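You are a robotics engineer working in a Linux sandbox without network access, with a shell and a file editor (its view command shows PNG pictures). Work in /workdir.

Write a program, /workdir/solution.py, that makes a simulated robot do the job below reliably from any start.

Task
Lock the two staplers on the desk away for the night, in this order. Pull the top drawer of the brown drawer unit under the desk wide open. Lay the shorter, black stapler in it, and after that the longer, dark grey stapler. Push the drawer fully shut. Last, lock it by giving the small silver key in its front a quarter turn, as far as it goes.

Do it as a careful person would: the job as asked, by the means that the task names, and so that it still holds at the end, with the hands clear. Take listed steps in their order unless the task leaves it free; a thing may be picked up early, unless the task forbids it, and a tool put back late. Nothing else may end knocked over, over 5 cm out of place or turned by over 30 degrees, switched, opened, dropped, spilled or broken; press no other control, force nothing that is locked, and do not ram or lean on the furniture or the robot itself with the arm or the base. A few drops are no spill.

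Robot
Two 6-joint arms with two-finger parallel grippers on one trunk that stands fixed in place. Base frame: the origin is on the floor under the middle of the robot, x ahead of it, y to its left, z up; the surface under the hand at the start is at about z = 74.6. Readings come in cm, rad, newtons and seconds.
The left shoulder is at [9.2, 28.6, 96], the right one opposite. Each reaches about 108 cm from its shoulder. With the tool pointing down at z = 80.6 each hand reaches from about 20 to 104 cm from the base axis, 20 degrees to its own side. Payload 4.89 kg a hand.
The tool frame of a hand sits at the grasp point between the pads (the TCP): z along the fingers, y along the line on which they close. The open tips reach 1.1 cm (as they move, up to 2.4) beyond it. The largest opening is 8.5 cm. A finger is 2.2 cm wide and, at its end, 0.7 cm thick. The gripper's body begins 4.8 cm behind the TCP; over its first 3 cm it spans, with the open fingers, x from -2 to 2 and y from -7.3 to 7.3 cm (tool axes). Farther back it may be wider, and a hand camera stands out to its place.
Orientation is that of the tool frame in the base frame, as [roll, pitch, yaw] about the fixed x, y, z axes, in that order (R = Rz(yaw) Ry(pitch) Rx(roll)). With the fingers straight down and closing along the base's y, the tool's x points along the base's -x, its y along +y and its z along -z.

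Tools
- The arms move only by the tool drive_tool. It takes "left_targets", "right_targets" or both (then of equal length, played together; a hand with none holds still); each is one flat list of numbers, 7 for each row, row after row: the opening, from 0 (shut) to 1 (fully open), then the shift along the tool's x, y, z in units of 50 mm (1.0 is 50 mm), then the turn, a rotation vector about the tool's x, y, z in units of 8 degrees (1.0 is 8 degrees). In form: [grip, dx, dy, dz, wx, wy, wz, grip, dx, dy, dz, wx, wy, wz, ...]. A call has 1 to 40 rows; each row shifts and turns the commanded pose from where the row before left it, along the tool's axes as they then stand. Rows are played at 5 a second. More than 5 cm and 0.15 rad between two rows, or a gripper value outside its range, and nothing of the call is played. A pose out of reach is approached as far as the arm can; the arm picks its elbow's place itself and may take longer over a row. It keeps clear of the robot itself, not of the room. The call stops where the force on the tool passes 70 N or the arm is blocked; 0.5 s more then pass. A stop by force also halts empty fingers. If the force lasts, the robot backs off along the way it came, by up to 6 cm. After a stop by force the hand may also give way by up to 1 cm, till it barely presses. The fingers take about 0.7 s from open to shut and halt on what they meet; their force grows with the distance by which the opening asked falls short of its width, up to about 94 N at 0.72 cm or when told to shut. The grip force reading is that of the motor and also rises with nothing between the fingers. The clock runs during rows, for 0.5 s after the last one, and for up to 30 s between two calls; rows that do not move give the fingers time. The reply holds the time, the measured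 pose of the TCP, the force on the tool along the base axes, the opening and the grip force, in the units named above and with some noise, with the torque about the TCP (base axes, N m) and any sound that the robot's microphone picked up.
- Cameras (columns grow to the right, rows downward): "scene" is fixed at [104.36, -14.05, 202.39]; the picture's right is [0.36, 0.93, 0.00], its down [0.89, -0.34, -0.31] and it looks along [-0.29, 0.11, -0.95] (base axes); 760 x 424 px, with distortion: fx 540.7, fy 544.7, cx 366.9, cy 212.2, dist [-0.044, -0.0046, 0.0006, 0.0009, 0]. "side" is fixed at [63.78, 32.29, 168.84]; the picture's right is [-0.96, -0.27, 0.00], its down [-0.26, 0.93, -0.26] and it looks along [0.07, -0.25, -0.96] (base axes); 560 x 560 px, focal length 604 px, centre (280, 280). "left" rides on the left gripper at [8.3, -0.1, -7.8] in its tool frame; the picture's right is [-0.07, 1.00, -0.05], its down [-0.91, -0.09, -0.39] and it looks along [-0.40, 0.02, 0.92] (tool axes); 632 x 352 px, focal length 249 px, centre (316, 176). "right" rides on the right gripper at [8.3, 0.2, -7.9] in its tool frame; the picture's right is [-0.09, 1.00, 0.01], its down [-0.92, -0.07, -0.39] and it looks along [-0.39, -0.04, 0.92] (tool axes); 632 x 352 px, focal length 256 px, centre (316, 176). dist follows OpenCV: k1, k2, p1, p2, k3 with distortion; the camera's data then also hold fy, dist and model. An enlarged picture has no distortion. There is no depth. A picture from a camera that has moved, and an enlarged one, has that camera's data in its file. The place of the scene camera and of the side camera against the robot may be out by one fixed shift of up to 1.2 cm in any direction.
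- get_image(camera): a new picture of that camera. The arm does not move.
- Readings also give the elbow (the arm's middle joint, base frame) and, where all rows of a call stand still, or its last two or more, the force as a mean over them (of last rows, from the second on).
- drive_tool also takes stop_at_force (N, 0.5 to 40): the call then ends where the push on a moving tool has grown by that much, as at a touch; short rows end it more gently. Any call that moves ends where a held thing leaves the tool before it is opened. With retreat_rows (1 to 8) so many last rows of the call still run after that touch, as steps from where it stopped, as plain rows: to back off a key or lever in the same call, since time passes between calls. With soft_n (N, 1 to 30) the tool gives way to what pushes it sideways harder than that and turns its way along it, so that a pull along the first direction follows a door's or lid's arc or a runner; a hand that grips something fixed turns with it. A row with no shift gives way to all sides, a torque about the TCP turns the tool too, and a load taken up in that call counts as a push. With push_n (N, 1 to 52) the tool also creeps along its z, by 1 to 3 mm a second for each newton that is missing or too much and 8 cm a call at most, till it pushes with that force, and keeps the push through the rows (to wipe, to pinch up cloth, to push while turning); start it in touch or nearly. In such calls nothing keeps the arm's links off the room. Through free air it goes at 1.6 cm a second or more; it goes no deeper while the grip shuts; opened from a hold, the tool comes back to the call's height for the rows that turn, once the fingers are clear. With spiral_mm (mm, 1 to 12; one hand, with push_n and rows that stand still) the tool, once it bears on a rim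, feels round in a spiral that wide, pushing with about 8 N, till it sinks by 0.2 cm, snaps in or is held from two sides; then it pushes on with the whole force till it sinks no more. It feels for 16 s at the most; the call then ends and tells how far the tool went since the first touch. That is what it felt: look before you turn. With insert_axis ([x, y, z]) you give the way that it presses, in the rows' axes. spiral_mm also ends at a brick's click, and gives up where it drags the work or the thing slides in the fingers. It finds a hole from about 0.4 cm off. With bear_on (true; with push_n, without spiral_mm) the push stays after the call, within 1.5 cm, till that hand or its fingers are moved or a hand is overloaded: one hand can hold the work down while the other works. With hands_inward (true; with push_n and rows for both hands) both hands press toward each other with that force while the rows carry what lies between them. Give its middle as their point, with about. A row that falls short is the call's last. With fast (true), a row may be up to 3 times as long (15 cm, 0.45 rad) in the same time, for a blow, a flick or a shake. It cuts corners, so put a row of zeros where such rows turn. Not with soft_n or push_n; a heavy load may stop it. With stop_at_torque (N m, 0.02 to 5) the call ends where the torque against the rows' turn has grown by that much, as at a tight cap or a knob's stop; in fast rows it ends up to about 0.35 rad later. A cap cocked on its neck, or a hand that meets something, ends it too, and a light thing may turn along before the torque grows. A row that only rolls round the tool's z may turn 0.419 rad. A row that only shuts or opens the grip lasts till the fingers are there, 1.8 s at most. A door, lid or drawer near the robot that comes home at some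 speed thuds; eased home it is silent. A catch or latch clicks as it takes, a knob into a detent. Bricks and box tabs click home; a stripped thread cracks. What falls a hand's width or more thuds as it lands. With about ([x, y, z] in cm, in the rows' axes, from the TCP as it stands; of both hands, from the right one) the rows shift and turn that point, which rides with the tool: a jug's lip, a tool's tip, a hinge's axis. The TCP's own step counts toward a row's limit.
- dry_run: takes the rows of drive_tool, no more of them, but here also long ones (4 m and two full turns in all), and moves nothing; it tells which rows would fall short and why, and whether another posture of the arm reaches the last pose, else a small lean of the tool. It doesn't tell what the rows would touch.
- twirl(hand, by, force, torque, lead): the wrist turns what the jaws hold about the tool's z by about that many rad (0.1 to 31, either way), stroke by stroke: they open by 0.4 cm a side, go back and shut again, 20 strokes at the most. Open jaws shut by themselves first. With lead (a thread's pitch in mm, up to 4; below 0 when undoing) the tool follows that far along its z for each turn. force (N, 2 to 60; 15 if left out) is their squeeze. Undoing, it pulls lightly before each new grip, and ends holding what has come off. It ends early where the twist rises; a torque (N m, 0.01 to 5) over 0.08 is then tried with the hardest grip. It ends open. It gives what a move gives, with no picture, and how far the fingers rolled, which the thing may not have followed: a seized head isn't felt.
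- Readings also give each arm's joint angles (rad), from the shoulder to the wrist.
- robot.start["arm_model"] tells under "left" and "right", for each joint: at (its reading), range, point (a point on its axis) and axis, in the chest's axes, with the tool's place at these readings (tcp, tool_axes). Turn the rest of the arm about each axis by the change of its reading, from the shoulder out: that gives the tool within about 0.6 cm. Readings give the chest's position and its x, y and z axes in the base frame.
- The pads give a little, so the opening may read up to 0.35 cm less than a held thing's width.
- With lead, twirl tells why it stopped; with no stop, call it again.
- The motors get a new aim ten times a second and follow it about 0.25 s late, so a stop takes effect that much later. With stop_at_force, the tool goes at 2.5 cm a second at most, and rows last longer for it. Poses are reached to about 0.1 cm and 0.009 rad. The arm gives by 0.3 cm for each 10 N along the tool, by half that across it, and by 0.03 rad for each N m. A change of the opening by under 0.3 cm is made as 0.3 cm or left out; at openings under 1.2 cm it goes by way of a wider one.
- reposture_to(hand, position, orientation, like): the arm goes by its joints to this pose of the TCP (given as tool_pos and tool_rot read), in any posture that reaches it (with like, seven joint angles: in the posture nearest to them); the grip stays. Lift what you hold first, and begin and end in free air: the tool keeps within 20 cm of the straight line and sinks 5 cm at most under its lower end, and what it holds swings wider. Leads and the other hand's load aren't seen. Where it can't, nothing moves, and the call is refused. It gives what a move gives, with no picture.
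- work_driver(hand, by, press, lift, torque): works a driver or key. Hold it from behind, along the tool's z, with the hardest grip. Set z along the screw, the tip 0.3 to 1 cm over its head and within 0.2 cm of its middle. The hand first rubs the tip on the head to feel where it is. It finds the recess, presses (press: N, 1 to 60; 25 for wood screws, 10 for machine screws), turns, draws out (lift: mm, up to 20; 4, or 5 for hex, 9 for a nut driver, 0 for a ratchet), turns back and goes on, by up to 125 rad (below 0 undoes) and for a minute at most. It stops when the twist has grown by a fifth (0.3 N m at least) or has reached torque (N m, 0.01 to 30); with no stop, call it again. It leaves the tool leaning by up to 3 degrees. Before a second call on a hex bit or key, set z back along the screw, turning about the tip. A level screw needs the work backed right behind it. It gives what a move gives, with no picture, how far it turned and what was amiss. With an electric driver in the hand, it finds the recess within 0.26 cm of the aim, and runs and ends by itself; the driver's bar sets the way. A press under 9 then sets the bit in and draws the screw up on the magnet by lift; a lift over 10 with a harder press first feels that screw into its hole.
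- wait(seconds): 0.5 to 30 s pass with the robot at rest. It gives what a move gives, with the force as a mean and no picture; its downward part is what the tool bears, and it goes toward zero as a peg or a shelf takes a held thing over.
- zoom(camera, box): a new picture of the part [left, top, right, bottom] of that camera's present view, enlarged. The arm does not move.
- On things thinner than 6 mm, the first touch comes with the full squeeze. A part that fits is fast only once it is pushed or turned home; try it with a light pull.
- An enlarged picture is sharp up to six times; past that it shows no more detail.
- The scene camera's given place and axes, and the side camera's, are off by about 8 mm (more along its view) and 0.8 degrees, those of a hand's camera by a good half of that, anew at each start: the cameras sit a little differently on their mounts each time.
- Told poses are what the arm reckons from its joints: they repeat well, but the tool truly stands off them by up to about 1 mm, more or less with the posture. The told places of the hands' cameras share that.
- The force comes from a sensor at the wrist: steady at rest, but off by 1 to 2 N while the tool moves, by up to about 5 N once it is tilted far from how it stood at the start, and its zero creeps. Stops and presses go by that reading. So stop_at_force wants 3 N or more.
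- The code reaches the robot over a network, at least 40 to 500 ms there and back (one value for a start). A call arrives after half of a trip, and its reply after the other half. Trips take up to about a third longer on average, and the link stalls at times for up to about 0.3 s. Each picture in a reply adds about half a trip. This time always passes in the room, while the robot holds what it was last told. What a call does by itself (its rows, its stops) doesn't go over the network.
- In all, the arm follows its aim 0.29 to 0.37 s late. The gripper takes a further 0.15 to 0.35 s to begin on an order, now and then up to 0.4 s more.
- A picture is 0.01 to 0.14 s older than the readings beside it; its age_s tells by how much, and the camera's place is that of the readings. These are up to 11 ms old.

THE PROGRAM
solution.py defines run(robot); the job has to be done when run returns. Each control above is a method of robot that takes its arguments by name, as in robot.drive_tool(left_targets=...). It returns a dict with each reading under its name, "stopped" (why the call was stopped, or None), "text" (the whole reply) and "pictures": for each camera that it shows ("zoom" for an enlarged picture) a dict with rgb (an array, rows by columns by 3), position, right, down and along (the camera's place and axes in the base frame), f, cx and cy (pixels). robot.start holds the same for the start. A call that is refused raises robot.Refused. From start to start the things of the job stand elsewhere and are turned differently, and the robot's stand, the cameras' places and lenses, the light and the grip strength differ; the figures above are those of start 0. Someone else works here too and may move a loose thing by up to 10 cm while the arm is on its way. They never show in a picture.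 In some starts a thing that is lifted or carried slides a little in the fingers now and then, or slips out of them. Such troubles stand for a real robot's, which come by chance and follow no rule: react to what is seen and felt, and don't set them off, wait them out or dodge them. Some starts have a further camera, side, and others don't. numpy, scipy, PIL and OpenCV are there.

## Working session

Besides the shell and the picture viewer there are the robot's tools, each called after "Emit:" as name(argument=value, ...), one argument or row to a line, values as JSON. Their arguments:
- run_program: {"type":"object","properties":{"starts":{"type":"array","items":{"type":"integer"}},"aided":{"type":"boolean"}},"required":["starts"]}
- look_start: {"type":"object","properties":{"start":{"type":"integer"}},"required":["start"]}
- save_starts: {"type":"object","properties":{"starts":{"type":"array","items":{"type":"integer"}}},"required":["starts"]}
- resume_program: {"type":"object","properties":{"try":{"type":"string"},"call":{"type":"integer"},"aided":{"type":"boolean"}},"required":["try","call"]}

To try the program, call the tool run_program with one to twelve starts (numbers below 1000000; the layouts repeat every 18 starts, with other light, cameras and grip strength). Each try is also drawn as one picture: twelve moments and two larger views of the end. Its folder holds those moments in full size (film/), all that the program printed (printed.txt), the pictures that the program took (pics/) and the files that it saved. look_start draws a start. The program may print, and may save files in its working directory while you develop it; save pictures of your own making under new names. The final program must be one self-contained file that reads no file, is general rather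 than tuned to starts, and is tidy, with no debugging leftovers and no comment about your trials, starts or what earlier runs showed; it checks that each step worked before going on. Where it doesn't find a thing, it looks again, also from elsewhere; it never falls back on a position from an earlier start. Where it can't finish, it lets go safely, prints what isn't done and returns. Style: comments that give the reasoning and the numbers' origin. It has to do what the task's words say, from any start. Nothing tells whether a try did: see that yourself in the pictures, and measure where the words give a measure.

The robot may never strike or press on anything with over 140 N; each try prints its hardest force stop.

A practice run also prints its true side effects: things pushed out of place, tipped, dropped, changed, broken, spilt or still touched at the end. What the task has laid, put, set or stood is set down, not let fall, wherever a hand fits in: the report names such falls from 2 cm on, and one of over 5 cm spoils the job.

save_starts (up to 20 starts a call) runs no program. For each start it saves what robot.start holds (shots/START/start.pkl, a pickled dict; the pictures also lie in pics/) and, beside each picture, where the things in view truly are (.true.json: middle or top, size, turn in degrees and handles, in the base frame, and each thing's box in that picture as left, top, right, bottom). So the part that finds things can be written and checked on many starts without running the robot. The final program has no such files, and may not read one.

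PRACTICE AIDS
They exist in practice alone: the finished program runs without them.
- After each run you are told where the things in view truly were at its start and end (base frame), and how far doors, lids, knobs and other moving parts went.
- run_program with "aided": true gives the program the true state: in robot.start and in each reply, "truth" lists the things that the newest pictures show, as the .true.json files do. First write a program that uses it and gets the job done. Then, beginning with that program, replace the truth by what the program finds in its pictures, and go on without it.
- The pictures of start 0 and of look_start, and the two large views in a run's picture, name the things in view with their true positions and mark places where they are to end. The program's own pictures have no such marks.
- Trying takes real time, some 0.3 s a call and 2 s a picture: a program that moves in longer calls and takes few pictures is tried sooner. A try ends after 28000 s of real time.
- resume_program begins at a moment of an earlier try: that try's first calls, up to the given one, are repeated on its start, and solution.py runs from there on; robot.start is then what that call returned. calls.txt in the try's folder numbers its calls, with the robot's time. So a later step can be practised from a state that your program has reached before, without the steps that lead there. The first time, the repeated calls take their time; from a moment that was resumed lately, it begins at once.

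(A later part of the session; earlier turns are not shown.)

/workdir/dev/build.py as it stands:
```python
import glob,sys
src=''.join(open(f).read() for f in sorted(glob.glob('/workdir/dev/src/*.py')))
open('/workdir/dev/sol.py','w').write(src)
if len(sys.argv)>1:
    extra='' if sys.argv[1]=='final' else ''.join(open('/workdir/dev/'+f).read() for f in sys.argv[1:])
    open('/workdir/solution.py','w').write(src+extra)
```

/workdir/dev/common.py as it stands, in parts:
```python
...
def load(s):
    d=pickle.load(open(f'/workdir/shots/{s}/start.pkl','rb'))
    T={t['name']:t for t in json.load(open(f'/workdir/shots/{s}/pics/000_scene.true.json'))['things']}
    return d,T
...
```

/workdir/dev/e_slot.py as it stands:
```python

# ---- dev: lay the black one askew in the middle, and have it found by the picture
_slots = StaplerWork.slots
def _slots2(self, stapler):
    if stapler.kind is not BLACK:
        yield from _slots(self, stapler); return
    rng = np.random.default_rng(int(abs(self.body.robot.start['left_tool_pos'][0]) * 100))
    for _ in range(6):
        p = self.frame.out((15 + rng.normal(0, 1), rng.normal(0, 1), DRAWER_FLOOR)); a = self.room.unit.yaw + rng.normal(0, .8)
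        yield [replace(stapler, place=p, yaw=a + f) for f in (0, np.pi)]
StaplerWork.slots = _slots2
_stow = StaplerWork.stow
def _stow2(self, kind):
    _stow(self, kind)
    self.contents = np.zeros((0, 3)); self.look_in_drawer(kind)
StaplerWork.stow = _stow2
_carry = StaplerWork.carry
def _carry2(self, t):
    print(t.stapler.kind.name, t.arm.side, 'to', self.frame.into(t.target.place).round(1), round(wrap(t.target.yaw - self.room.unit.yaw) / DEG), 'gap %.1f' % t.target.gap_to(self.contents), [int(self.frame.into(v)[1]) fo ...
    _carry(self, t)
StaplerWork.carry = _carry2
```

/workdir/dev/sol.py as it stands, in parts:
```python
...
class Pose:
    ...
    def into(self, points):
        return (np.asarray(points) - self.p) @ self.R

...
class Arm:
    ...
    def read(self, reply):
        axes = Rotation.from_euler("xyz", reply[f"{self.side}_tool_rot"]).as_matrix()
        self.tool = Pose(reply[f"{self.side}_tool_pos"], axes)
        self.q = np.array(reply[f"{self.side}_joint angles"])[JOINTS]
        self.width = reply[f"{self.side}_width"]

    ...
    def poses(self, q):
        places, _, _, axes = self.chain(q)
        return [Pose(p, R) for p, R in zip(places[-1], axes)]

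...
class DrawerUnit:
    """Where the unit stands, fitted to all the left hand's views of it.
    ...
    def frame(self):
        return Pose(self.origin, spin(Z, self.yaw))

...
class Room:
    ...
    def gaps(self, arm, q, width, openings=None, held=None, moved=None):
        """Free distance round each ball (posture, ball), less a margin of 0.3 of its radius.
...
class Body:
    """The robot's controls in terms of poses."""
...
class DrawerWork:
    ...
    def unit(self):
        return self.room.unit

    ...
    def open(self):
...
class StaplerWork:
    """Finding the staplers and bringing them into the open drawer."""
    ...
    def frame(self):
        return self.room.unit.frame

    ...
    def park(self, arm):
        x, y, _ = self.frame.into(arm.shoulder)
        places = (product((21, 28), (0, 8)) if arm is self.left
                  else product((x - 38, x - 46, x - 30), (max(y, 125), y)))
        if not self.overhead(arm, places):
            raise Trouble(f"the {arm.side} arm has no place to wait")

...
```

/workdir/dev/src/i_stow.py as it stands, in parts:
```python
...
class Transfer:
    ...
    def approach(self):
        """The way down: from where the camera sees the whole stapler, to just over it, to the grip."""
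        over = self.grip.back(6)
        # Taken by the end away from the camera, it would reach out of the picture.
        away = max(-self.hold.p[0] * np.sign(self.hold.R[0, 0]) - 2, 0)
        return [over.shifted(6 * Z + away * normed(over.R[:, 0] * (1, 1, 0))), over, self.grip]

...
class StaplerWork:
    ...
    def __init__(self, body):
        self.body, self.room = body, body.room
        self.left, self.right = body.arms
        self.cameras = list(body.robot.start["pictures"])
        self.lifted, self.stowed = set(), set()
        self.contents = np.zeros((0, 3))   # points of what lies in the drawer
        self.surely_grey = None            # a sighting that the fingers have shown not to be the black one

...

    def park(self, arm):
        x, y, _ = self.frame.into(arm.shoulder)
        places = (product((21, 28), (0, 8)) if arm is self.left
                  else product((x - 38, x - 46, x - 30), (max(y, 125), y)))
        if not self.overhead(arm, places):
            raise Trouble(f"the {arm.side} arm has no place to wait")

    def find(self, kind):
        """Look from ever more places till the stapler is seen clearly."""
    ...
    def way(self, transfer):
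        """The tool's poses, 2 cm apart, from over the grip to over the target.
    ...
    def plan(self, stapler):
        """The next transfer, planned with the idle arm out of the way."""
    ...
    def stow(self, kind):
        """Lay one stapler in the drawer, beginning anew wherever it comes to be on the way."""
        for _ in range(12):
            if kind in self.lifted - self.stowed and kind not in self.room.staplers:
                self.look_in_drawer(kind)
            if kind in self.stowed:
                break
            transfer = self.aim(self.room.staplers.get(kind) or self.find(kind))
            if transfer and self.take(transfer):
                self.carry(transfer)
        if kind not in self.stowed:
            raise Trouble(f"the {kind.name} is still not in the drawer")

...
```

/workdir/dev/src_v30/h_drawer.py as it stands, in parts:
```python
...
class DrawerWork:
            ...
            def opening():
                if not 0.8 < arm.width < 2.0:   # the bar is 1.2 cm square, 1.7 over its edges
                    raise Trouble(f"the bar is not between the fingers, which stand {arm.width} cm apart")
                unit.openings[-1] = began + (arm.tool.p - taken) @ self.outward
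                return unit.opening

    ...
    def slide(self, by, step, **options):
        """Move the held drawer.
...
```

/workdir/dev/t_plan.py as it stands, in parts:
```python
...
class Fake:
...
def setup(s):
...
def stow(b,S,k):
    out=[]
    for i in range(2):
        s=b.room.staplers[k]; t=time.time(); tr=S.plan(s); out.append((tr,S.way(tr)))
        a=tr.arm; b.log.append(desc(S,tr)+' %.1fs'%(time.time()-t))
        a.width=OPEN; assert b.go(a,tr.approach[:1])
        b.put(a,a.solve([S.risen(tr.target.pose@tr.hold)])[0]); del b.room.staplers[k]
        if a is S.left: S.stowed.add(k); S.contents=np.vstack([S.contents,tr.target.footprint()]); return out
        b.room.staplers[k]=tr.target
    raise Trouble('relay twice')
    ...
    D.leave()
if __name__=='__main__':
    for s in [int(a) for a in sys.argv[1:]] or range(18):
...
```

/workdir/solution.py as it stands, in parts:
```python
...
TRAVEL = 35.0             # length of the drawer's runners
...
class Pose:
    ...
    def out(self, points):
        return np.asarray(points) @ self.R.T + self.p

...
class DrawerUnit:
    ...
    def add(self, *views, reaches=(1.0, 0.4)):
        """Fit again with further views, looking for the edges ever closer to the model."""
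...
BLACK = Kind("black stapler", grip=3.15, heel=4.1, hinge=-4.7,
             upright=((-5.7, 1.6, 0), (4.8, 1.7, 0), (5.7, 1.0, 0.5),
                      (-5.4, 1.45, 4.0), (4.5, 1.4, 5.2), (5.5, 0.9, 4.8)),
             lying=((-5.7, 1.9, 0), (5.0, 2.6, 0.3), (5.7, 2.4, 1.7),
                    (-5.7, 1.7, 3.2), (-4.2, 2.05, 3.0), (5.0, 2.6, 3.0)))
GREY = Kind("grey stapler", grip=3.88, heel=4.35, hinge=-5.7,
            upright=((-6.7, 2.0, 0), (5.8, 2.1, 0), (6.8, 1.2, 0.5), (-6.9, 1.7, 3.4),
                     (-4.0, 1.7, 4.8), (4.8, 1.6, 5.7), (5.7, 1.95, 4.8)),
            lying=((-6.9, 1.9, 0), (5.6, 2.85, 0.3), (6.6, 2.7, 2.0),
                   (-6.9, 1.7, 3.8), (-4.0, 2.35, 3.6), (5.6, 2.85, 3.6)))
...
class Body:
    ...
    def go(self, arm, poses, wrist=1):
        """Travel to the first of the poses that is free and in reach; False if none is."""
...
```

View /workdir/dev/sheet.png

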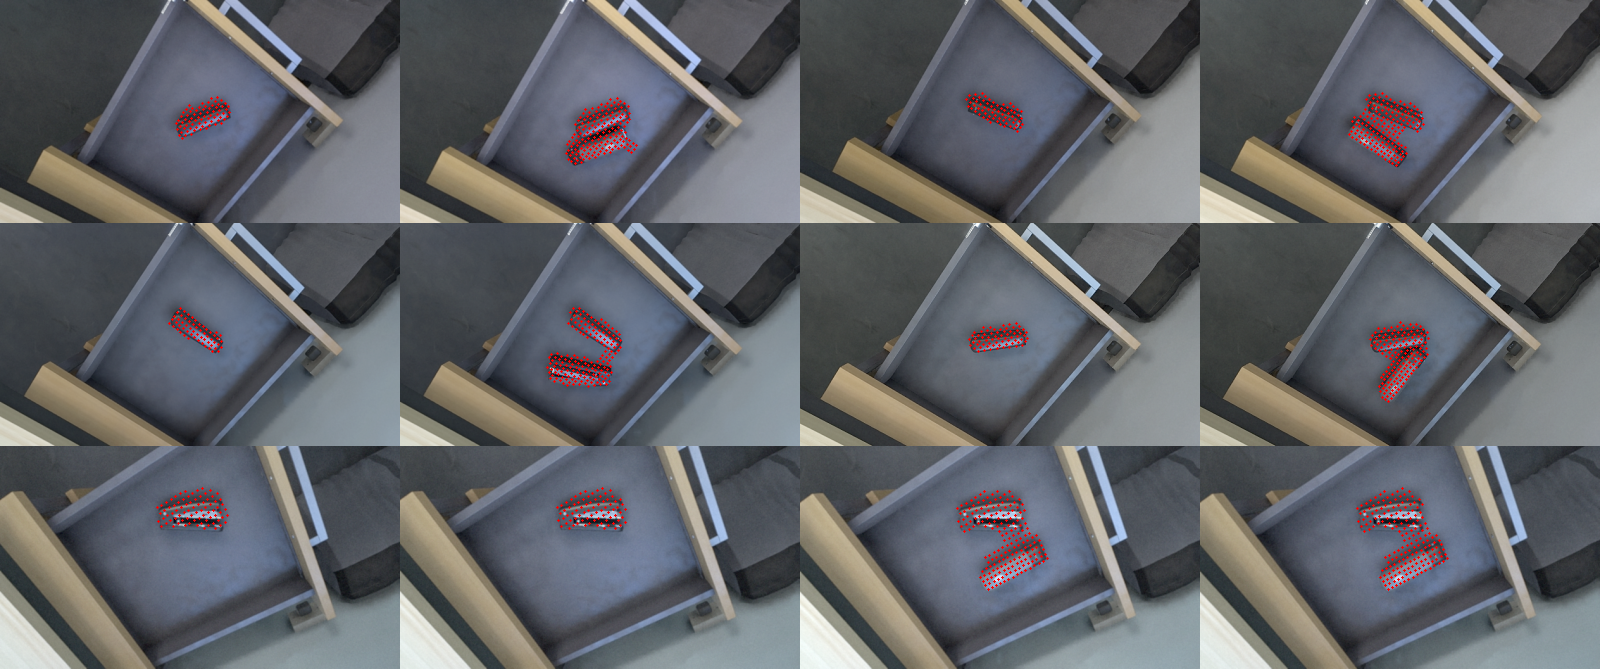

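```bash
cd /workdir/dev; grep -n "hardest" ../runs/020_start12/log.txt | head -1; sed -n '30,75p' ../runs/020_start12/log.txt | cut -c1-420; ls ../runs/020_start12/film
```

```text
28:41.3 open.slide.move l 12 p [35.86 -0.22  0.18] F [-1.7  2.2 -3.9] M [ 0.07 -0.49  0.47] w 1.4 stopped in row 11 (left hand): the force on the tool passed its limit at 70 N (the readings are from after the stops so far: 1, the hardest at 70 N
45.1 open.holding_handle.reach.move l 5 p [39.93 -1.19  1.95] F [-3.5  2.  -4.6] M [0.01 0.39 0.03] w 3.0  stops so far: 1, the hardest at 70 N
   pic 12 open.holding_handle.look left
   fit [95.86 28.59 55.91] 139.10 size 1.001 ls [-0.   -0.07  0.19] mount [-0.2   0.09 -0.1 ] [-0.58  0.24  0.11] open [ 0.07 34.95] agree [1.  0.8 0. ] lockerr [-0.24  0.04  0.23] trueopen 34.99
46.7 _stow2.stow.aim.plan.park.overhead.go.travel r 1 p [-16.28 125.    45.33] F [-0.3  0.2  0.5] M [-0.   -0.04 -0.02] w 8.52  stops so far: 1, the hardest at 70 N
48.5 _stow2.stow.aim.grip l 1 p [39.96 -1.14  2.01] F [-3.3  1.7 -4.6] M [0.01 0.37 0.01] w 8.52  stops so far: 1, the hardest at 70 N
54.5 _stow2.stow.aim.go.travel l 24 p [ 11.96 -23.76  60.78] F [-1.5  1.2 -1.8] M [-0.18  0.04  0.14] w 8.52  stops so far: 1, the hardest at 70 N
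59.2 _stow2.stow.aim.go.travel l 19 p [-20.9   31.75  34.76] F [-0.8  0.2 -2.2] M [ 0.02  0.03 -0.05] w 8.52  stops so far: 1, the hardest at 70 N
   pic 13 _stow2.stow.aim._look2.look.desk_map scene
   pic 14 _stow2.stow.aim._look2.look.desk_map side
   seen black 0.75 [-25.68  33.1 ] -14 old err [0.23 1.79] 0; grey  0.91 [-15.31  83.83] -40 err [-0.63  1.5 ] -2;
   pic 15 _stow2.stow.aim._look2.look.desk_map left
   seen black 0.95 [-26.47  31.44] -15 err [-0.14 -0.01] -1; grey  0.75 [-15.31  83.83] -40 old err [-0.63  1.5 ] -2;
67.8 _stow2.stow.aim.plan.park.overhead.go.travel l 24 p [20.94 -0.11 45.22] F [0.  0.3 0. ] M [-0.05 -0.02  0.  ] w 8.52  stops so far: 1, the hardest at 70 N
69.4 _stow2.stow.aim.grip l 1 p [20.91 -0.09 45.23] F [-0.1  0.   0. ] M [-0.01 -0.02 -0.01] w 7.0  stops so far: 1, the hardest at 70 N
74.9 _stow2.stow.aim.go.travel l 23 p [-21.06  32.11  34.65] F [-1.4  0.4 -1.3] M [-0.08 -0.08  0.01] w 7.0  stops so far: 1, the hardest at 70 N
76.4 _stow2.stow.aim.grip l 1 p [-21.05  32.13  34.64] F [-1.3  0.3 -1.1] M [-0.05 -0.08 -0.01] w 8.52  stops so far: 1, the hardest at 70 N
   pic 16 _stow2.stow.aim._look2.look.desk_map scene
   pic 17 _stow2.stow.aim._look2.look.desk_map side
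   seen black 0.75 [-26.47  31.44] -15 old err [-0.14 -0.01] -1; grey  0.91 [-15.3   83.84] -40 err [-0.63  1.51] -2;
   pic 18 _stow2.stow.aim._look2.look.desk_map left
   seen black 0.95 [-26.55  31.64] -16 err [-0.26  0.17] -2; grey  0.75 [-15.3   83.84] -40 old err [-0.63  1.51] -2;
80.3 _stow2.stow.take.grip l 1 p [-21.05  32.13  34.64] F [-1.3  0.2 -1. ] M [-0.04 -0.1   0.  ] w 7.04  stops so far: 1, the hardest at 70 N
83.6 _stow2.stow.take.move l 12 p [-21.18  32.29  29.  ] F [-0.9  1.  -0.5] M [-0.1  -0.06  0.06] w 7.0  stops so far: 1, the hardest at 70 N
87.1 _stow2.stow.take.move l 13 p [-24.66  31.24  23.99] F [-0.9  1.1 -0.6] M [-0.11 -0.08  0.05] w 7.0  stops so far: 1, the hardest at 70 N
88.9 _stow2.stow.take.grip l 1 p [-24.66  31.22  24.04] F [-1.9  0.8 -0.8] M [-0.08 -0.09  0.02] w 3.32  stops so far: 1, the hardest at 70 N
90.2 _stow2.stow._carry2.carry l 2 p [-24.6   31.04  27.15] F [-1.2  0.7 -3. ] M [-0.12 -0.05  0.01] w 3.32  stops so far: 1, the hardest at 70 N
91.2 _stow2.stow._carry2.carry l 1 p [-23.56  29.4   27.1 ] F [-1.7  1.5 -2.7] M [-0.19 -0.11  0.1 ] w 3.32  stops so far: 1, the hardest at 70 N
94.7 _stow2.stow._carry2.carry l 13 p [-10.11   7.03  27.19] F [-0.9  1.7 -4.3] M [-0.07  0.08  0.  ] w 3.32  stops so far: 1, the hardest at 70 N
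98.6 _stow2.stow._carry2.carry l 15 p [14.87 -1.1  27.14] F [-1.6  1.1 -4.3] M [ 0.02  0.02 -0.08] w 3.32  stops so far: 1, the hardest at 70 N
102.1 _stow2.stow._carry2.carry.set_down.move l 13 p [14.76 -1.17  2.14] F [-1.4  1.4 -3.6] M [-0.06 -0.02 -0.06] w 3.32  stops so far: 1, the hardest at 70 N
109.5 _stow2.stow._carry2.carry.set_down.move l 37 p [14.91 -1.19 -3.88] F [-0.5  1.2 -2.4] M [-0.06 -0.01 -0.04] w 3.28 stopped in row 33 (left hand): the force on the tool changed by as much as was asked; the commanded pose now l stops so far: 1, the hardest at 70 N
111.2 _stow2.stow._carry2.carry.set_down.grip l 1 p [14.91 -1.19 -3.89] F [-1.4  0.8 -2.4] M [ 0.03 -0.   -0.08] w 5.64  stops so far: 1, the hardest at 70 N
115.0 _stow2.stow._carry2.carry.set_down.reach.move l 15 p [15.08 -1.18 31.29] F [-0.6  0.8 -3.5] M [ 0.09  0.16 -0.06] w 5.64  stops so far: 1, the hardest at 70 N
116.5 _stow2.look_in_drawer.grip l 1 p [15.01 -1.23 31.31] F [-0.8  1.1 -3.5] M [ 0.06  0.16 -0.05] w 8.52  stops so far: 1, the hardest at 70 N
119.6 _stow2.look_in_drawer.park.overhead.go.travel l 11 p [21.01  0.03 45.31] F [-0.  -0.1  0.2] M [ 0.01 -0.   -0.02] w 8.52  stops so far: 1, the hardest at 70 N
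   pic 19 _stow2.look_in_drawer left
   pic 20 _stow2.look_in_drawer.close_up left
126.9 _stow2.stow.aim.go.travel l 27 p [-14.81  83.04  34.7 ] F [-0.9  0.7 -2.3] M [ 0.02 -0.01 -0.07] w 8.52  stops so far: 1, the hardest at 70 N
   pic 21 _stow2.stow.aim._look2.look.desk_map left
   seen grey  0.81 [-15.51  82.16] -37 err [0.25 0.06] 1;
131.1 _stow2.stow.take.move l 13 p [-14.71  81.56  28.59] F [-1.4  0.5 -2. ] M [ 0.01 -0.07 -0.09] w 8.52  stops so far: 1, the hardest at 70 N
   pic 22 _stow2.stow.take.desk_map left
134.9 _stow2.stow.take.move l 13 p [-17.18  83.44  23.29] F [-0.4  1.  -1.9] M [-0.05  0.06 -0.02] w 8.52  stops so far: 1, the hardest at 70 N
   pic 23 _stow2.stow.take.desk_map left
137.4 _stow2.stow.take.grip l 1 p [-17.19  83.43  23.31] F [ 1.8 -0.7  0.3] M [ 0.06  0.02 -0.11] w 3.88  stops so far: 1, the hardest at 70 N
138.7 _stow2.stow._carry2.carry l 2 p [-16.99  83.38  26.25] F [-0.8  1.4 -4.6] M [-0.01  0.07 -0.05] w 3.88  stops so far: 1, the hardest at 70 N
00_0s.png
01_12s.png
02_30s.png
03_48s.png
04_68s.png
05_84s.png
06_102s.png
07_127s.png
08_155s.png
09_187s.png
10_227s.png
11_260s.png
```

```bash
cd /workdir/dev; cat > t_park.py <<'E'
from t_plan import *
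P,d=pickle.load(open('/workdir/runs/020_start3/pics.pkl','rb'))
b=Body(Fake(d)); p=P[-1]; u=p['unit']
b.room.unit=DrawerUnit(u['origin'],u['yaw']); b.room.unit.openings=[35]
for a in b.arms: a.read(p['read'])
S=StaplerWork(b)
for a in b.arms:
    g=b.room.gaps(a,a.q,a.width)[0]; print(a.side,a.q,S.frame.into(a.tool.p),'min gap',g.min(),'ball',g.argmin())
b.travel=lambda arm,q: print('travel',arm.side,q,S.frame.into(arm.poses(q)[0].p))
S.park(S.right)
E
python3 t_park.py
```

```text
left [0.95 1.06 0.56 1.7  1.74 1.11] [-12.51  71.79  35.14] min gap 0.2352047223491618 ball 35
right [-1.54 -0.17  2.06  1.89  1.57 -0.32] [-23.94 124.95  45.29] min gap -1.0847952776508372 ball 2
travel right [-1.13 -0.29  2.14  1.86  1.57 -0.36] [-23.97 106.89  45.3 ]
```

```bash
cd /workdir/dev; sed -n '22,30p' ../runs/020_start12/log.txt | cut -c1-420; grep -n "def slide" -B50 -A62 src/h_drawer.py; grep -h "open.slide.move" ../runs/*/log.txt | grep stopped | cut -c1-170
```

```text
   fit [95.81 28.6  55.96] 139.17 size 1.000 ls [-0.   -0.05  0.19] mount [-0.24  0.11 -0.14] [-0.58  0.27  0.09] open [0.05] agree [0.99 1.   0.  ] lockerr [-0.15  0.02  0.28] trueopen 0.0
27.1 open.holding_handle.move l 9 p [ 0.96 -0.02  0.55] F [-2.1  1.9 -3.3] M [-0.14  0.21  0.14] w 2.96 
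29.5 open.holding_handle.grip l 4 p [ 1.06 -0.    0.37] F [ 1.4 -0.2 -7.5] M [-0.63  1.41 -1.47] w 1.48 
32.2 open.slide.move l 9 p [ 3.38 -0.05  0.36] F [-5.7 -1.5 -3.5] M [ 0.32  0.47 -0.44] w 1.48 
37.1 open.slide.move l 20 p [32.84 -0.06  0.33] F [-5.5  5.6 -5.4] M [-0.64  0.41 -0.07] w 1.44 
38.6 open.slide.move l 14 p [33.7  -0.04  0.32] F [ 0.4  4.2 -6.9] M [ 0.19  0.61 -2.35] w 1.44 stopped in row 5 (left hand): the force on the tool changed by as much as was asked; the commanded pose now li
41.3 open.slide.move l 12 p [35.86 -0.22  0.18] F [-1.7  2.2 -3.9] M [ 0.07 -0.49  0.47] w 1.4 stopped in row 11 (left hand): the force on the tool passed its limit at 70 N (the readings are from after the stops so far: 1, the hardest at 70 N
43.2 open.holding_handle.grip l 1 p [35.86 -0.23  0.19] F [-2.5  2.1 -4.1] M [-0.01  0.38  0.07] w 3.0  stops so far: 1, the hardest at 70 N
45.1 open.holding_handle.reach.move l 5 p [39.93 -1.19  1.95] F [-3.5  2.  -4.6] M [0.01 0.39 0.03] w 3.0  stops so far: 1, the hardest at 70 N
76-
77-        styles = product((30, 20, 40, 45, 10, 0), (0, 10, -10, 20, -20, 30, -30, 40),
78-                         (0, 2.5, -2.5, 4.5, -4.5), (1, -1), (1, -1))
79-        # One centimetre more at both ends leaves room for what later views correct.
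80-        way = np.sign(goal - TRAVEL / 2)
81-        openings = np.pad(np.linspace(self.unit.opening - way, goal + way, 16), 3, mode="edge")
82-        backs = np.pad(np.zeros(16), 3, mode="linear_ramp", end_values=4.5)
83-        for style in sorted(styles, key=awkwardness):
84-            shut = self.handle_pose(style, 0)
85-            poses = [shut.shifted(out * self.outward).back(back) for out, back in zip(openings, backs)]
86-            q = self.arm.solve(poses, style[4])
87-            if q is not None and self.room.gaps(self.arm, q[openings >= 0], self.BAR_OPENING,
88-                                                openings[openings >= 0]).min() >= 0:
89-                return style
90-        raise Trouble("the handle is out of reach")
91-
92-    @contextmanager
93-    def holding_handle(self, goal):
94-        """Hold the bar; yields a function that tells the opening from the hand's place."""
95-        body, arm, unit = self.body, self.arm, self.unit
96-        style = self.handle_style(goal)
97-        body.grip(arm, self.BAR_OPENING)
98-        before = [self.handle_pose(style, unit.opening).back(far) for far in (12, 8, 4.5)]
99-        if not body.go(arm, before, style[4]):
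100-            raise Trouble("there is no room before the handle")
101-        self.look()
102-        body.reach(arm, self.handle_pose(style, unit.opening).back(3.5))
103-        self.look()
104-        grip = self.handle_pose(style, unit.opening)
105-        began = unit.opening
106-        try:
107-            body.move(arm, grip, 0.4, stop_at_force=6)
108-            if np.linalg.norm(arm.tool.p - grip.p) > 0.7:
109-                raise Trouble("the fingers met something before the bar lay between them")
110-            body.grip(arm, 0, rows=4, soft_n=5)
111-            taken = arm.tool.p
112-            unit.openings.append(began)
113-
114-            def opening():
115-                if not 0.8 < arm.width < 2.0:   # the bar is 1.2 cm square, 1.7 over its edges
116-                    raise Trouble(f"the bar is not between the fingers, which stand {arm.width} cm apart")
117-                unit.openings[-1] = began + (arm.tool.p - taken) @ self.outward
118-                return unit.opening
119-
120-            yield opening
121-        finally:
122-            body.grip(arm, self.BAR_OPENING)
123-            body.reach(arm, arm.tool.back(4.5), 1)
124-        self.look()
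125-
126:    def slide(self, by, step, **options):
127-        """Move the held drawer.
128-
129-        Pulling, the hand gives way sideways, so that the runners guide it. Pushing, such a
130-        hand would veer round; by then the views of the open drawer give the runners' line.
131-        """
132-        if by > 0:
133-            options["soft_n"] = 6
134-        self.body.move(self.arm, self.arm.tool.shifted(by * self.outward), step, **options)
135-
136-    def open(self):
137-        if self.body.go(self.arm, self.viewpoints(3)):
138-            self.look()
139-        with self.holding_handle(TRAVEL) as opening:
140-            if opening() < 2:
141-                self.slide(2.5, 0.3)   # slowly out of the catch
142-            self.slide(TRAVEL - 3 - opening(), 1.5)
143-            # Feel for the runners' end. A stiff drawer sets off the stop too: then pull harder.
144-            for force in (12, 25, 40):
145-                if opening() < TRAVEL - 1:
146-                    self.slide(TRAVEL + 1 - opening(), 0.3, stop_at_force=force)
147-            opening()
148-        if self.unit.opening < 0.92 * TRAVEL:
149-            raise Trouble(f"the drawer stands only {self.unit.opening:.1f} cm open")
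150-
151-    def shut(self):
152-        body, arm = self.body, self.arm
153-        with self.holding_handle(0) as opening:
154-            if opening() > 2.5:
155-                self.slide(2 - opening(), 0.9, stop_at_force=30)
156-            # Ease it home, and press harder only as long as its catch has not clicked.
157-            for force in (20, 40):
158-                self.slide(-1.5 - opening(), 0.2, stop_at_force=force)
159-                if "click" in body.reply["text"] and opening() < 0.5:
160-                    break
161-            else:
162-                body.play(arm, [arm.tool] * 8, push_n=52, insert_axis=(-self.outward @ arm.tool.R).tolist())
163-            opening()
164-        if self.unit.opening > 0.4:
165-            raise Trouble(f"the drawer still stands {self.unit.opening:.1f} cm open")
166-
167-    def key_pose(self, style, angle, out=0):
168-        """The tool on the bow, which is upright at angle 0 and turns clockwise to lock."""
169-        tilt, roll, _ = style
170-        bow = self.unit.lock + (BOW_OUT + out) * self.outward
171-        axes = self.unit.frame.R @ pointing(spin(Y, -tilt * DEG) @ -X, roll * Z)
172-        return Pose(bow, axes).back(1.3).turned(-self.outward, angle, bow)
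173-
174-    def key_style(self):
175-        """A grip with which the wrist has the whole quarter turn, and ten degrees, before it."""
176-        angles = np.linspace(0, 100, 21) * DEG
177-        for style in product((20, 10, 30, 0, -10, -20, 40, -30, -40), (1, -1), (-1, 1)):
178-            if all(self.room.follow(self.arm, [self.key_pose(style, angle, out) for angle in angles],
179-                                    self.BOW_OPENING, style[2]) is not None for out in (0, 5)):
180-                return style
181-        raise Trouble("the key is out of reach")
182-
183-    def lock(self):
184-        body, arm, unit = self.body, self.arm, self.unit
185-        style = self.key_style()
186-        body.grip(arm, self.BOW_OPENING)
187-        # Close-ups of the lock plate along the turn to come give its axis to half a millimetre.
188-        for angle, out in ((90 * DEG, 5), (45 * DEG, 5), (self.key_angle, 5)):
38.6 open.slide.move l 14 p [36.   -0.05  0.42] F [-4.1 -0.8  0.1] M [ 0.27 -0.21 -0.05] w 1.47 stopped in row 14 (left hand): the force on the tool changed by as much as
32.4 open.slide.move l 14 p [35.92  0.01  0.37] F [-0.8 -3.6 -1. ] M [0.3  0.78 0.02] w 1.48 stopped in row 13 (left hand): the force on the tool changed by as much as wa
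47.7 open.slide.move l 14 p [36.05  2.42  0.67] F [ 0.1 -0.9  4.4] M [-0.12 -0.38  0.42] w 1.61 stopped in row 14 (left hand): the force on the tool changed by as much as
46.0 open.slide.move l 14 p [35.97 -0.09  0.59] F [-4.1 -3.9  2.3] M [ 0.41 -0.35 -0.49] w 1.6 stopped in row 14 (left hand): the force on the tool changed by as much as 
34.8 open.slide.move l 14 p [36.1  -0.05  0.42] F [-0.9  0.6 -0.3] M [-0.06  0.54 -0.17] w 1.37 stopped in row 14 (left hand): the force on the tool changed by as much as
42.6 open.slide.move l 14 p [36.14 -0.15  0.47] F [-3.9  0.9 -1.1] M [-0.31  0.01  0.35] w 1.44 stopped in row 14 (left hand): the force on the tool changed by as much as
37.1 open.slide.move l 14 p [35.97 -0.29  0.28] F [-1.4 -0.5  0.8] M [-0.2   0.74  0.51] w 1.51 stopped in row 13 (left hand): the force on the tool changed by as much as
43.0 open.slide.move l 14 p [36.03 -0.09  0.38] F [ 1.3 -1.3 -2.2] M [ 0.27  0.15 -0.5 ] w 1.48 stopped in row 14 (left hand): the force on the tool changed by as much as
43.8 open.slide.move l 14 p [35.92  0.09  0.45] F [0.  1.2 0.2] M [-0.2   0.06  0.38] w 1.48 stopped in row 14 (left hand): the force on the tool changed by as much as wa
37.5 open.slide.move l 14 p [36.12 -0.01  0.53] F [-0.2 -6.7  2.4] M [ 0.14 -0.5  -0.38] w 1.5 stopped in row 14 (left hand): the force on the tool changed by as much as 
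42.2 open.slide.move l 13 p [36.17 -0.19  0.25] F [ 1.  -5.3 -3.1] M [ 1.32  0.84 -0.39] w 1.44 stopped in row 13 (left hand): the force on the tool changed by as much as
36.3 open.slide.move l 14 p [36.13  0.02  0.47] F [-4.3  0.3 -0.6] M [ 0.09  0.13 -0.31] w 1.48 stopped in row 14 (left hand): the force on the tool changed by as much as
46.0 open.slide.move l 14 p [36.1  -0.17  0.21] F [-0.8  2.9  0.4] M [ 0.17  0.12 -0.21] w 1.4 stopped in row 13 (left hand): the force on the tool changed by as much as 
43.3 open.slide.move l 13 p [36.04 -0.13  0.39] F [-2.5  2.2 -2.7] M [-0.06  0.2   0.18] w 1.48 stopped in row 13 (left hand): the force on the tool changed by as much as
33.0 open.slide.move l 13 p [36.15 -0.22  0.34] F [ 0.6 -0.3  1.6] M [-0.12  0.06  0.27] w 1.4 stopped in row 13 (left hand): the force on the tool changed by as much as 
39.5 open.slide.move l 13 p [35.97 -0.04  0.46] F [-2.2  1.2 -2.3] M [ 0.01  0.13 -0.13] w 1.48 stopped in row 13 (left hand): the force on the tool changed by as much as
34.9 open.slide.move l 14 p [36.02 -0.12  0.42] F [ 2.8 -0.4  0.7] M [0.1 0.5 0.1] w 1.43 stopped in row 14 (left hand): the force on the tool changed by as much as was a
44.9 open.slide.move l 13 p [36.22 -0.3   0.37] F [-2.2  0.3  0.8] M [-0.09 -0.26 -0.07] w 1.48 stopped in row 13 (left hand): the force on the tool changed by as much as
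35.6 open.slide.move l 14 p [36.06 -0.08  0.42] F [-0.5  0.4  3.6] M [ 0.07 -0.13 -0.04] w 1.48 stopped in row 14 (left hand): the force on the tool changed by as much as
34.0 open.slide.move l 14 p [36.   -0.19  0.68] F [-2.9  0.8 -0.5] M [-0.22  0.19  0.22] w 1.61 stopped in row 14 (left hand): the force on the tool changed by as much as
41.9 open.slide.move l 14 p [36.06 -0.27  0.35] F [-4.4 -6.   0.7] M [ 0.36  0.33 -0.71] w 1.43 stopped in row 14 (left hand): the force on the tool changed by as much as
40.0 open.slide.move l 14 p [36.08  2.47  0.64] F [ 1.6  1.1 -0.2] M [ 0.37  0.09 -1.76] w 1.61 stopped in row 13 (left hand): the force on the tool changed by as much as
40.2 open.slide.move l 14 p [35.98  0.12  0.51] F [-3.7 -1.  -1.7] M [ 0.2  -0.26  1.77] w 1.56 stopped in row 14 (left hand): the force on the tool changed by as much as
41.7 open.slide.move l 14 p [35.98 -0.03  0.44] F [ 1.9 -0.1  0. ] M [ 0.12 -0.08  0.09] w 1.48 stopped in row 13 (left hand): the force on the tool changed by as much as
42.7 open.slide.move l 14 p [33.79 -0.16  0.39] F [ 4.6  2.6 -8.9] M [ 0.6   1.44 -1.99] w 1.45 stopped in row 5 (left hand): the force on the tool changed by as much as 
45.8 open.slide.move l 11 p [36.   -0.19  0.27] F [-1.7 -3.  -1.1] M [ 0.02  1.26 -0.4 ] w 1.31 stopped in row 11 (left hand): the force on the tool changed by as much as
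34.5 open.slide.move l 14 p [36.02 -0.06  0.36] F [3.3 3.4 1. ] M [-0.1   0.47 -0.55] w 1.44 stopped in row 14 (left hand): the force on the tool changed by as much as wa
44.9 open.slide.move l 14 p [36.15 -0.21  0.4 ] F [-3.5 -0.9  0.8] M [-0.19  0.22  0.57] w 1.48 stopped in row 14 (left hand): the force on the tool changed by as much as
40.2 open.slide.move l 14 p [35.96  2.46  0.56] F [-1.1 -0.2  0.6] M [-0.01  0.28  0.59] w 1.57 stopped in row 13 (left hand): the force on the tool changed by as much as
40.0 open.slide.move l 14 p [35.96  0.04  0.47] F [-2.7  0.3 -1.4] M [0.21 0.82 0.03] w 1.52 stopped in row 14 (left hand): the force on the tool changed by as much as wa
40.3 open.slide.move l 14 p [36.06 -0.06  0.46] F [ 1.3 -2.3  0.6] M [ 0.34  0.15 -0.46] w 1.49 stopped in row 14 (left hand): the force on the tool changed by as much as
35.9 open.slide.move l 14 p [36.04 -0.07  0.51] F [-1.   3.  -0.7] M [-0.21  0.02 -0.16] w 1.48 stopped in row 13 (left hand): the force on the tool changed by as much as
37.5 open.slide.move l 14 p [36.09 -0.13  0.38] F [ 0.6 -2.7 -3.8] M [ 0.25  0.55 -0.35] w 1.48 stopped in row 14 (left hand): the force on the tool changed by as much as
42.6 open.slide.move l 14 p [35.88  0.07  0.44] F [0.6 5.7 0.2] M [-0.17  0.31  1.03] w 1.48 stopped in row 13 (left hand): the force on the tool changed by as much as wa
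41.6 open.slide.move l 14 p [36.09  0.02  0.32] F [ 2.9  5.5 -2.3] M [-0.12  1.46 -0.49] w 1.48 stopped in row 14 (left hand): the force on the tool changed by as much as
35.0 open.slide.move l 15 p [35.91 -0.07  0.43] F [-11.9   1.5   1.4] M [-0.39 -0.92 -0.19] w 1.44 stopped in row 14 (left hand): the force on the tool changed by as much
32.9 open.slide.move l 14 p [35.27  0.03  0.39] F [ 3.  -0.7 -0.4] M [ 0.3   0.14 -0.96] w 1.41 stopped in row 10 (left hand): the force on the tool changed by as much as
39.1 open.slide.move l 14 p [36.07 -0.12  0.41] F [-0.6 -0.5  0.3] M [-0.01  0.69  0.88] w 1.4 stopped in row 14 (left hand): the force on the tool changed by as much as 
34.4 open.slide.move l 14 p [36.12 -0.02  0.48] F [-2.  -0.8 -0.5] M [ 0.23  0.01 -0.12] w 1.49 stopped in row 14 (left hand): the force on the tool changed by as much as
42.2 open.slide.move l 14 p [33.45  0.01  0.48] F [0.8 0.6 0.8] M [ 0.39 -0.56  0.14] w 1.55 stopped in row 3 (left hand): the force on the tool changed by as much as was
45.8 open.slide.move l 12 p [35.91  0.04  0.5 ] F [-6.3  0.3 -0.8] M [-0.06 -0.65  0.21] w 1.55 stopped in row 12 (left hand): the force on the tool changed by as much as
40.8 open.slide.move l 14 p [36.19 -0.08  0.41] F [-5.4 -6.1 -3.5] M [ 0.22  0.35 -0.2 ] w 1.48 stopped in row 14 (left hand): the force on the tool changed by as much as
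37.6 open.slide.move l 14 p [36.09 -0.18  0.55] F [1.  4.3 4. ] M [-0.06 -0.16 -0.99] w 1.52 stopped in row 14 (left hand): the force on the tool changed by as much as wa
36.3 open.slide.move l 14 p [36.14 -0.05  0.52] F [-2.7 -0.3 -0.3] M [ 0.01 -0.01 -0.69] w 1.52 stopped in row 14 (left hand): the force on the tool changed by as much as
38.6 open.slide.move l 14 p [33.7  -0.04  0.32] F [ 0.4  4.2 -6.9] M [ 0.19  0.61 -2.35] w 1.44 stopped in row 5 (left hand): the force on the tool changed by as much as 
41.3 open.slide.move l 12 p [35.86 -0.22  0.18] F [-1.7  2.2 -3.9] M [ 0.07 -0.49  0.47] w 1.4 stopped in row 11 (left hand): the force on the tool passed its limit at 70
36.4 open.slide.move l 14 p [36.05 -0.09  0.4 ] F [2.2 3.7 1.1] M [-0.27  0.06 -0.25] w 1.47 stopped in row 14 (left hand): the force on the tool changed by as much as wa
36.8 open.slide.move l 14 p [36.07 -0.02  0.47] F [-3.1  0.6  0.1] M [ 0.06 -0.   -0.11] w 1.49 stopped in row 13 (left hand): the force on the tool changed by as much as
44.9 open.slide.move l 14 p [35.93  2.43  0.69] F [-2.8  1.7  0.9] M [ 0.24 -0.07 -0.66] w 1.61 stopped in row 14 (left hand): the force on the tool changed by as much as
36.7 open.slide.move l 14 p [36.05 -0.13  0.54] F [-4.2  3.6 -0.7] M [ 0.35 -0.42  1.51] w 1.48 stopped in row 14 (left hand): the force on the tool changed by as much as
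```

```bash
cd /workdir/dev; export OMP_NUM_THREADS=1 OPENBLAS_NUM_THREADS=1
python3 - <<'E'
def sub(p,a,b):
    s=open(p).read(); assert s.count(a)==1,(p,a); open(p,'w').write(s.replace(a,b))
sub('src/h_drawer.py','''            # Feel for the runners' end. A stiff drawer sets off the stop too: then pull harder.
            for force in (12, 25, 40):
                if opening() < TRAVEL - 1:
                    self.slide(TRAVEL + 1 - opening(), 0.3, stop_at_force=force)
''','''            # Feel for the runners' end. A stiff drawer sets off the stop too: then pull harder,
            # but not right into the end, since the force goes on growing while the stop takes effect.
            for force, beyond in ((12, 1), (25, -0.5), (40, -0.5)):
                if opening() < TRAVEL - 1:
                    self.slide(TRAVEL + beyond - opening(), 0.2, stop_at_force=force)
''')
p='src/i_stow.py'
sub(p,'''        self.lifted, self.stowed = set(), set()
''','''        self.begun, self.lifted, self.stowed = set(), set(), set()
        self.waiting = {}                  # each arm's joint angles where it last waited
''')
sub(p,'''    def park(self, arm):
        x, y, _''','''    def park(self, arm):
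        """Take an arm to its waiting place, unless it still stands there."""
        if np.abs(arm.q - self.waiting.get(arm, np.inf)).max() < 0.03:
            return
        x, y, _''')
sub(p,'''has no place to wait")
''','''has no place to wait")
        self.waiting[arm] = arm.q
''')
sub(p,'''wherever it comes to be on the way."""
''','''wherever it comes to be on the way."""
        if kind in self.begun:   # a second go from the same postures would end the same way
            for arm in self.body.arms:
                self.park(arm)
        self.begun.add(kind)
''')
E
python3 build.py final; python3 t_plan.py | grep -c TROUBLE; python3 -m pyflakes ../solution.py 2>&1 | head; awk 'length>110' ../solution.py; diff solution_v30.py ../solution.py
cat > t_replan.py <<'E'
# replanning from the hover, with the stapler found up to 10 cm from where it was thought to be
from t_plan import *
from multiprocessing import Pool
def one(a):
    s,i=a; rng=np.random.default_rng(100*s+i)
    b,D,S=setup(s); S.park(S.right); D.unit.openings=[35.0]; S.park(S.left); t=time.process_time()
    try:
        for k in (BLACK,GREY):
            true=b.room.staplers[k]; p=S.frame.into(true.place)+np.r_[rng.normal(0,4,2),0]; p[0]=min(p[0],-10)
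            b.room.staplers[k]=g=replace(true,place=S.frame.out(p))
            try: tr=S.plan(g)
            except Trouble as e:
                if 'neither' not in str(e): raise
            else: assert b.go(tr.arm,tr.approach[:1])
            b.room.staplers[k]=true; stow(b,S,k)
        return s,i,'ok',time.process_time()-t
    except (Trouble,AssertionError) as e: return s,i,repr(e),time.process_time()-t
if __name__=='__main__':
    R=Pool(2).map(one,[(s,i) for s in range(18) for i in range(int(sys.argv[1]))],1)
    print(len(R),np.percentile([r[3] for r in R],[50,90,100])); [print(r) for r in R if r[2]!='ok']
E
time python3 t_replan.py 10
```

```text
0
python3.13: No module named pyflakes
51a52
> BODY_HALF = (2.0, 7.3)
1151,1152c1152,1154
<             # Feel for the runners' end. A stiff drawer sets off the stop too: then pull harder.
<             for force in (12, 25, 40):
---
>             # Feel for the runners' end. A stiff drawer sets off the stop too: then pull harder,
>             # but not right into the end, since the force goes on growing while the stop takes effect.
>             for force, beyond in ((12, 1), (25, -0.5), (40, -0.5)):
1154c1156
<                     self.slide(TRAVEL + 1 - opening(), 0.3, stop_at_force=force)
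---
>                     self.slide(TRAVEL + beyond - opening(), 0.2, stop_at_force=force)
1289c1291,1292
<         self.lifted, self.stowed = set(), set()
---
>         self.begun, self.lifted, self.stowed = set(), set(), set()
>         self.waiting = {}                  # each arm's joint angles where it last waited
1349a1353,1355
>         """Take an arm to its waiting place, unless it still stands there."""
>         if np.abs(arm.q - self.waiting.get(arm, np.inf)).max() < 0.03:
>             return
1354a1361
>         self.waiting[arm] = arm.q
1429,1433c1436
<         """Groups of places in the drawer, the best group first.
< 
<         Lengthwise and 5 cm off the middle, the gripper's body just fits between the drawer's
<         sides. Crosswise and tighter places are for when the first stapler has fallen in the way.
<         """
---
>         """Groups of places in the drawer, the best group first."""
1435,1439c1438,1462
<         for (least, most), across in product(((3, np.inf), (1.5, 3), (-1, 1.5)), (0, np.pi / 2)):
<             slots = [replace(stapler, place=self.frame.out((unit.opening - back, y, DRAWER_FLOOR)),
<                              yaw=unit.yaw + across + flip)
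<                      for back, y, flip in product((20, 17, 23, 14, 27), (-5, 5), (0, np.pi))]
<             yield [slot for slot in slots if least < slot.gap_to(self.contents) <= most]
---
> 
>         def places(backs, ys, turns):
>             return [replace(stapler, place=self.frame.out((unit.opening - back, y, DRAWER_FLOOR)),
>                             yaw=unit.yaw + turn * DEG) for back, y, turn in product(backs, ys, turns)]
> 
>         # Lengthwise and 5 cm off the middle, the gripper's body just fits between the drawer's sides.
>         yield [slot for slot in places((20, 17, 23, 14, 27), (-5, 5), (0, 180))
>                if slot.gap_to(self.contents) > 3]
> 
>         # The first stapler may have fallen in the way. Then, for each turn, take the place clear
>         # of it where this one (with 2 cm to spare) and the gripper's body are farthest from the walls.
>         mouth = Box((FRONT_X, -INSIDE_HALF, -np.inf),
>                     (FRONT_X - FRONT_THICK + unit.opening, INSIDE_HALF, np.inf), self.frame)
>         corners = [(sx * x, sy * y, 0) for x, y in (stapler.kind.size[:2] + 2, BODY_HALF)
>                    for sx, sy in product((-1, 1), repeat=2)]
> 
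>         def clearance(slot):
>             return -mouth.distance(slot.pose.out(corners)).max()
> 
>         turns = [[slot for slot in places(range(10, 32), np.linspace(-7.8, 7.8, 13), [turn])
>                   if clearance(slot) > 0] for turn in sorted(range(-75, 91, 15), key=abs)]
>         for least in (3, 2, 1, 0):   # the opened fingers need 3 cm beside it, the shut ones 1
>             free = [[slot for slot in slots if slot.gap_to(self.contents) > least] for slots in turns]
>             best = [max(slots, key=clearance) for slots in free if slots]
>             yield [replace(slot, yaw=slot.yaw + flip) for slot in best for flip in (0, np.pi)]
1481a1505,1508
>         if kind in self.begun:   # a second go from the same postures would end the same way
>             for arm in self.body.arms:
>                 self.park(arm)
>         self.begun.add(kind)
180 [1.67 2.59 3.54]
(13, 9, 'AssertionError()', 1.9776673420000037)
real	2m20.572s
user	4m32.488s
sys	0m1.126s
```

```bash
cd /workdir/dev; export OMP_NUM_THREADS=1
sed -i 's/else: assert b.go(tr.arm,tr.approach\[:1\])/else: tr.arm.width=tr.opening; assert b.go(tr.arm,tr.approach[:1]); tr.arm.width=OPEN/' t_replan.py
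sed -i 's/a.width=OPEN; assert b.go(a,tr.approach\[:1\])/a.width=tr.opening; assert b.go(a,tr.approach[:1])/' t_plan.py
python3 -c "
from t_replan import *
print(one((13,9)))"; python3 build.py rec.py e_slot.py
```

```text
(13, 9, 'ok', 2.1970149599999997)
```

Emit:
run_program(
  starts=[3,12],
  aided=true,
)

```text
start 3: the program ran to its end; ended at 290 s after 147 calls; force stops 0; side effects: none; picture: runs/021_start3/film.png
truly, at the start (base frame, cm): top drawer middle [105.5, 11.2, 50.2], slid to 0.0 (shut 0.0, open 35.0); black stapler middle [51.8, -30.9, 77.1], turned 103.0 degrees; grey stapler middle [44.3, -52.8, 77.1], turned -36.0 degrees; drawer key middle [82.7, 11.8, 58.4], turned to 0.0 degrees (shut 0.0, open 90.0); black stapler lever middle [51.3, -31.0, 79.7], turned to -0.0 degrees (shut 0.0, open 12.0); black stapler magazine middle [52.1, -30.8, 78.7], turned to 0.0 degrees (shut 0.0, open 8.0); black stapler tray middle [50.7, -31.2, 78.2], slid to 0.02 (shut 0.0, open 8.2); grey stapler lever middle [44.7, -52.1, 79.9], turned to -0.0 degrees (shut 0.0, open 10.0)
truly, at the end (base frame, cm): top drawer middle [105.5, 11.2, 50.2], slid to 0.0 (shut 0.0, open 35.0); black stapler middle [104.4, 12.1, 49.1], turned 122.0 degrees; grey stapler middle [109.7, 6.2, 49.1], turned 120.0 degrees; drawer key middle [82.6, 11.8, 58.3], turned to 90.0 degrees (shut 0.0, open 90.0); letter scale tare button middle [25.0, -92.5, 77.4], slid to -0.0 (shut 0.0, open 0.2); binder clip middle [18.9, -98.3, 76.4], turned -114.0 degrees; letter scale middle [35.0, -94.5, 76.4], turned -134.0 degrees; pen middle [11.9, -105.5, 76.0], turned -126.0 degrees; delivery note middle [48.6, -79.8, 75.5], its own corners [[45.1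, -67.4, 75.5], [35.8, -78.9, 75.5], [52.1, -92.1, 75.5], [61.4, -80.6, 75.5]], 100% lying open; marker pen middle [13.4, -109.7, 76.4], turned -138.0 degrees; crumpled paper ball middle [33.5, -110.5, 77.4], turned -134.0 degrees; lock bar middle [83.4, 8.1, 37.8], slid to 0.47 (shut 0.0, open 0.6); eraser middle [46.6, -107.0, 76.1], turned -119.0 degrees
truly, parts that move: top drawer slides from 0 (shut) to 350 (open) mm: 0 at the start, 0 to 350 on the way, 0 at the end; drawer key turns from 0 (shut) to 90 (open) degrees: 0 at the start, 0 to 90 on the way, 90 at the end; black stapler lever turns from 0 (shut) to 12 (open) degrees: -0 at the start, -0 to 0.1 on the way, -0 at the end; black stapler magazine turns from 0 (shut) to 8 (open) degrees: 0 at the start, 0 to 0.1 on the way, 0 at the end; black stapler tray slides from 0 (shut) to 82 (open) mm: 0.2 at the start, 0 to 0.2 on the way, 0 at the end; grey stapler lever turns from 0 (shut) to 10 (open) degrees: -0 at the start, -0 to -0 on the way, -0 at the end; grey stapler magazine turns from 0 (shut) to 6 (open) degrees: 0 at the start, 0 to 0 on the way, 0 at the end; middle drawer slides from 0 (shut) to 350 (open) mm: 0 at the start, 0 to 0 on the way, 0 at the end
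black stapler left to [15.8 -0.6 -8.7] 76 gap inf [11, 3]
The black stapler has slipped out of the fingers: looking for it.
black stapler left to [15.8 -0.6 -8.7] 76 gap inf [26, 11, 3]
grey stapler right to [-19.   50.   19.3] -2 gap 57.6 []
grey stapler left to [ 7.9  0.  -8.7] 75 gap 3.2 [44, 11, 3]
The grey stapler has slipped out of the fingers: looking for it.
Done: both staplers lie in the top drawer, which is shut and locked.

start 12: the program ran to its end; ended at 359 s after 140 calls; force stops 0; side effects: none; picture: runs/021_start12/film.png
truly, at the start (base frame, cm): top drawer middle [111.8, 15.6, 49.8], slid to 0.0 (shut 0.0, open 35.0); black stapler middle [95.2, -12.4, 76.8], turned 35.0 degrees; grey stapler middle [53.9, -43.9, 76.8], turned 11.0 degrees; drawer key middle [89.0, 15.0, 58.1], turned to 0.0 degrees (shut 0.0, open 90.0); grey stapler lever middle [53.7, -43.1, 79.5], turned to -0.0 degrees (shut 0.0, open 10.0); grey stapler tray middle [53.7, -42.7, 77.8], slid to 0.02 (shut 0.0, open 8.2); black stapler lever middle [94.9, -12.1, 79.3], turned to -0.0 degrees (shut 0.0, open 12.0); black stapler tray middle [94.5, -11.5, 77.8], slid to 0.02 (shut 0.0, open 8.2); black stapler magazine middle [95.4, -12.7, 78.3], turned to 0.0 degrees (shut 0.0, open 8.0)
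truly, at the end (base frame, cm): top drawer middle [111.8, 15.6, 49.8], slid to 0.01 (shut 0.0, open 35.0); black stapler middle [110.4, 15.2, 48.8], turned 154.0 degrees; drawer key middle [88.9, 15.0, 58.0], turned to 90.0 degrees (shut 0.0, open 90.0); letter scale tare button middle [37.2, -92.3, 77.1], slid to -0.0 (shut 0.0, open 0.2); binder clip middle [31.3, -98.4, 76.0], turned -111.0 degrees; letter scale middle [47.3, -93.7, 76.1], turned -131.0 degrees; pen middle [24.8, -106.0, 75.7], turned -123.0 degrees; marker pen middle [26.5, -110.1, 76.1], turned -135.0 degrees; delivery note middle [60.0, -78.3, 75.2], its own corners [[55.9, -66.1, 75.2], [47.2, -78.1, 75.2], [64.2, -90.5, 75.2], [72.9, -78.5, 75.2]], 100% lying open; lock bar middle [90.0, 11.4, 37.4], slid to 0.47 (shut 0.0, open 0.6)
truly, parts that move: top drawer slides from 0 (shut) to 350 (open) mm: 0 at the start, 0 to 341.4 on the way, 0.1 at the end; drawer key turns from 0 (shut) to 90 (open) degrees: 0 at the start, 0 to 90 on the way, 90 at the end; grey stapler lever turns from 0 (shut) to 10 (open) degrees: -0 at the start, -0 to -0 on the way, -0 at the end; grey stapler tray slides from 0 (shut) to 82 (open) mm: 0.2 at the start, 0.2 to 0.2 on the way, 0.2 at the end; black stapler lever turns from 0 (shut) to 12 (open) degrees: -0 at the start, -0 to -0 on the way, -0 at the end; black stapler tray slides from 0 (shut) to 82 (open) mm: 0.2 at the start, 0.2 to 0.2 on the way, 0.2 at the end; black stapler magazine turns from 0 (shut) to 8 (open) degrees: 0 at the start, 0 to 0 on the way, 0 at the end; middle drawer slides from 0 (shut) to 350 (open) mm: 0 at the start, 0 to 0 on the way, 0 at the end
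black stapler right to [-19.   50.   19.3] -1 gap inf []
black stapler left to [14.4  0.9 -8.7] 106 gap inf [15]
grey stapler left to [ 7.  -2.6 -8.7] 105 gap 3.1 [15]
Done: both staplers lie in the top drawer, which is shut and locked.
```

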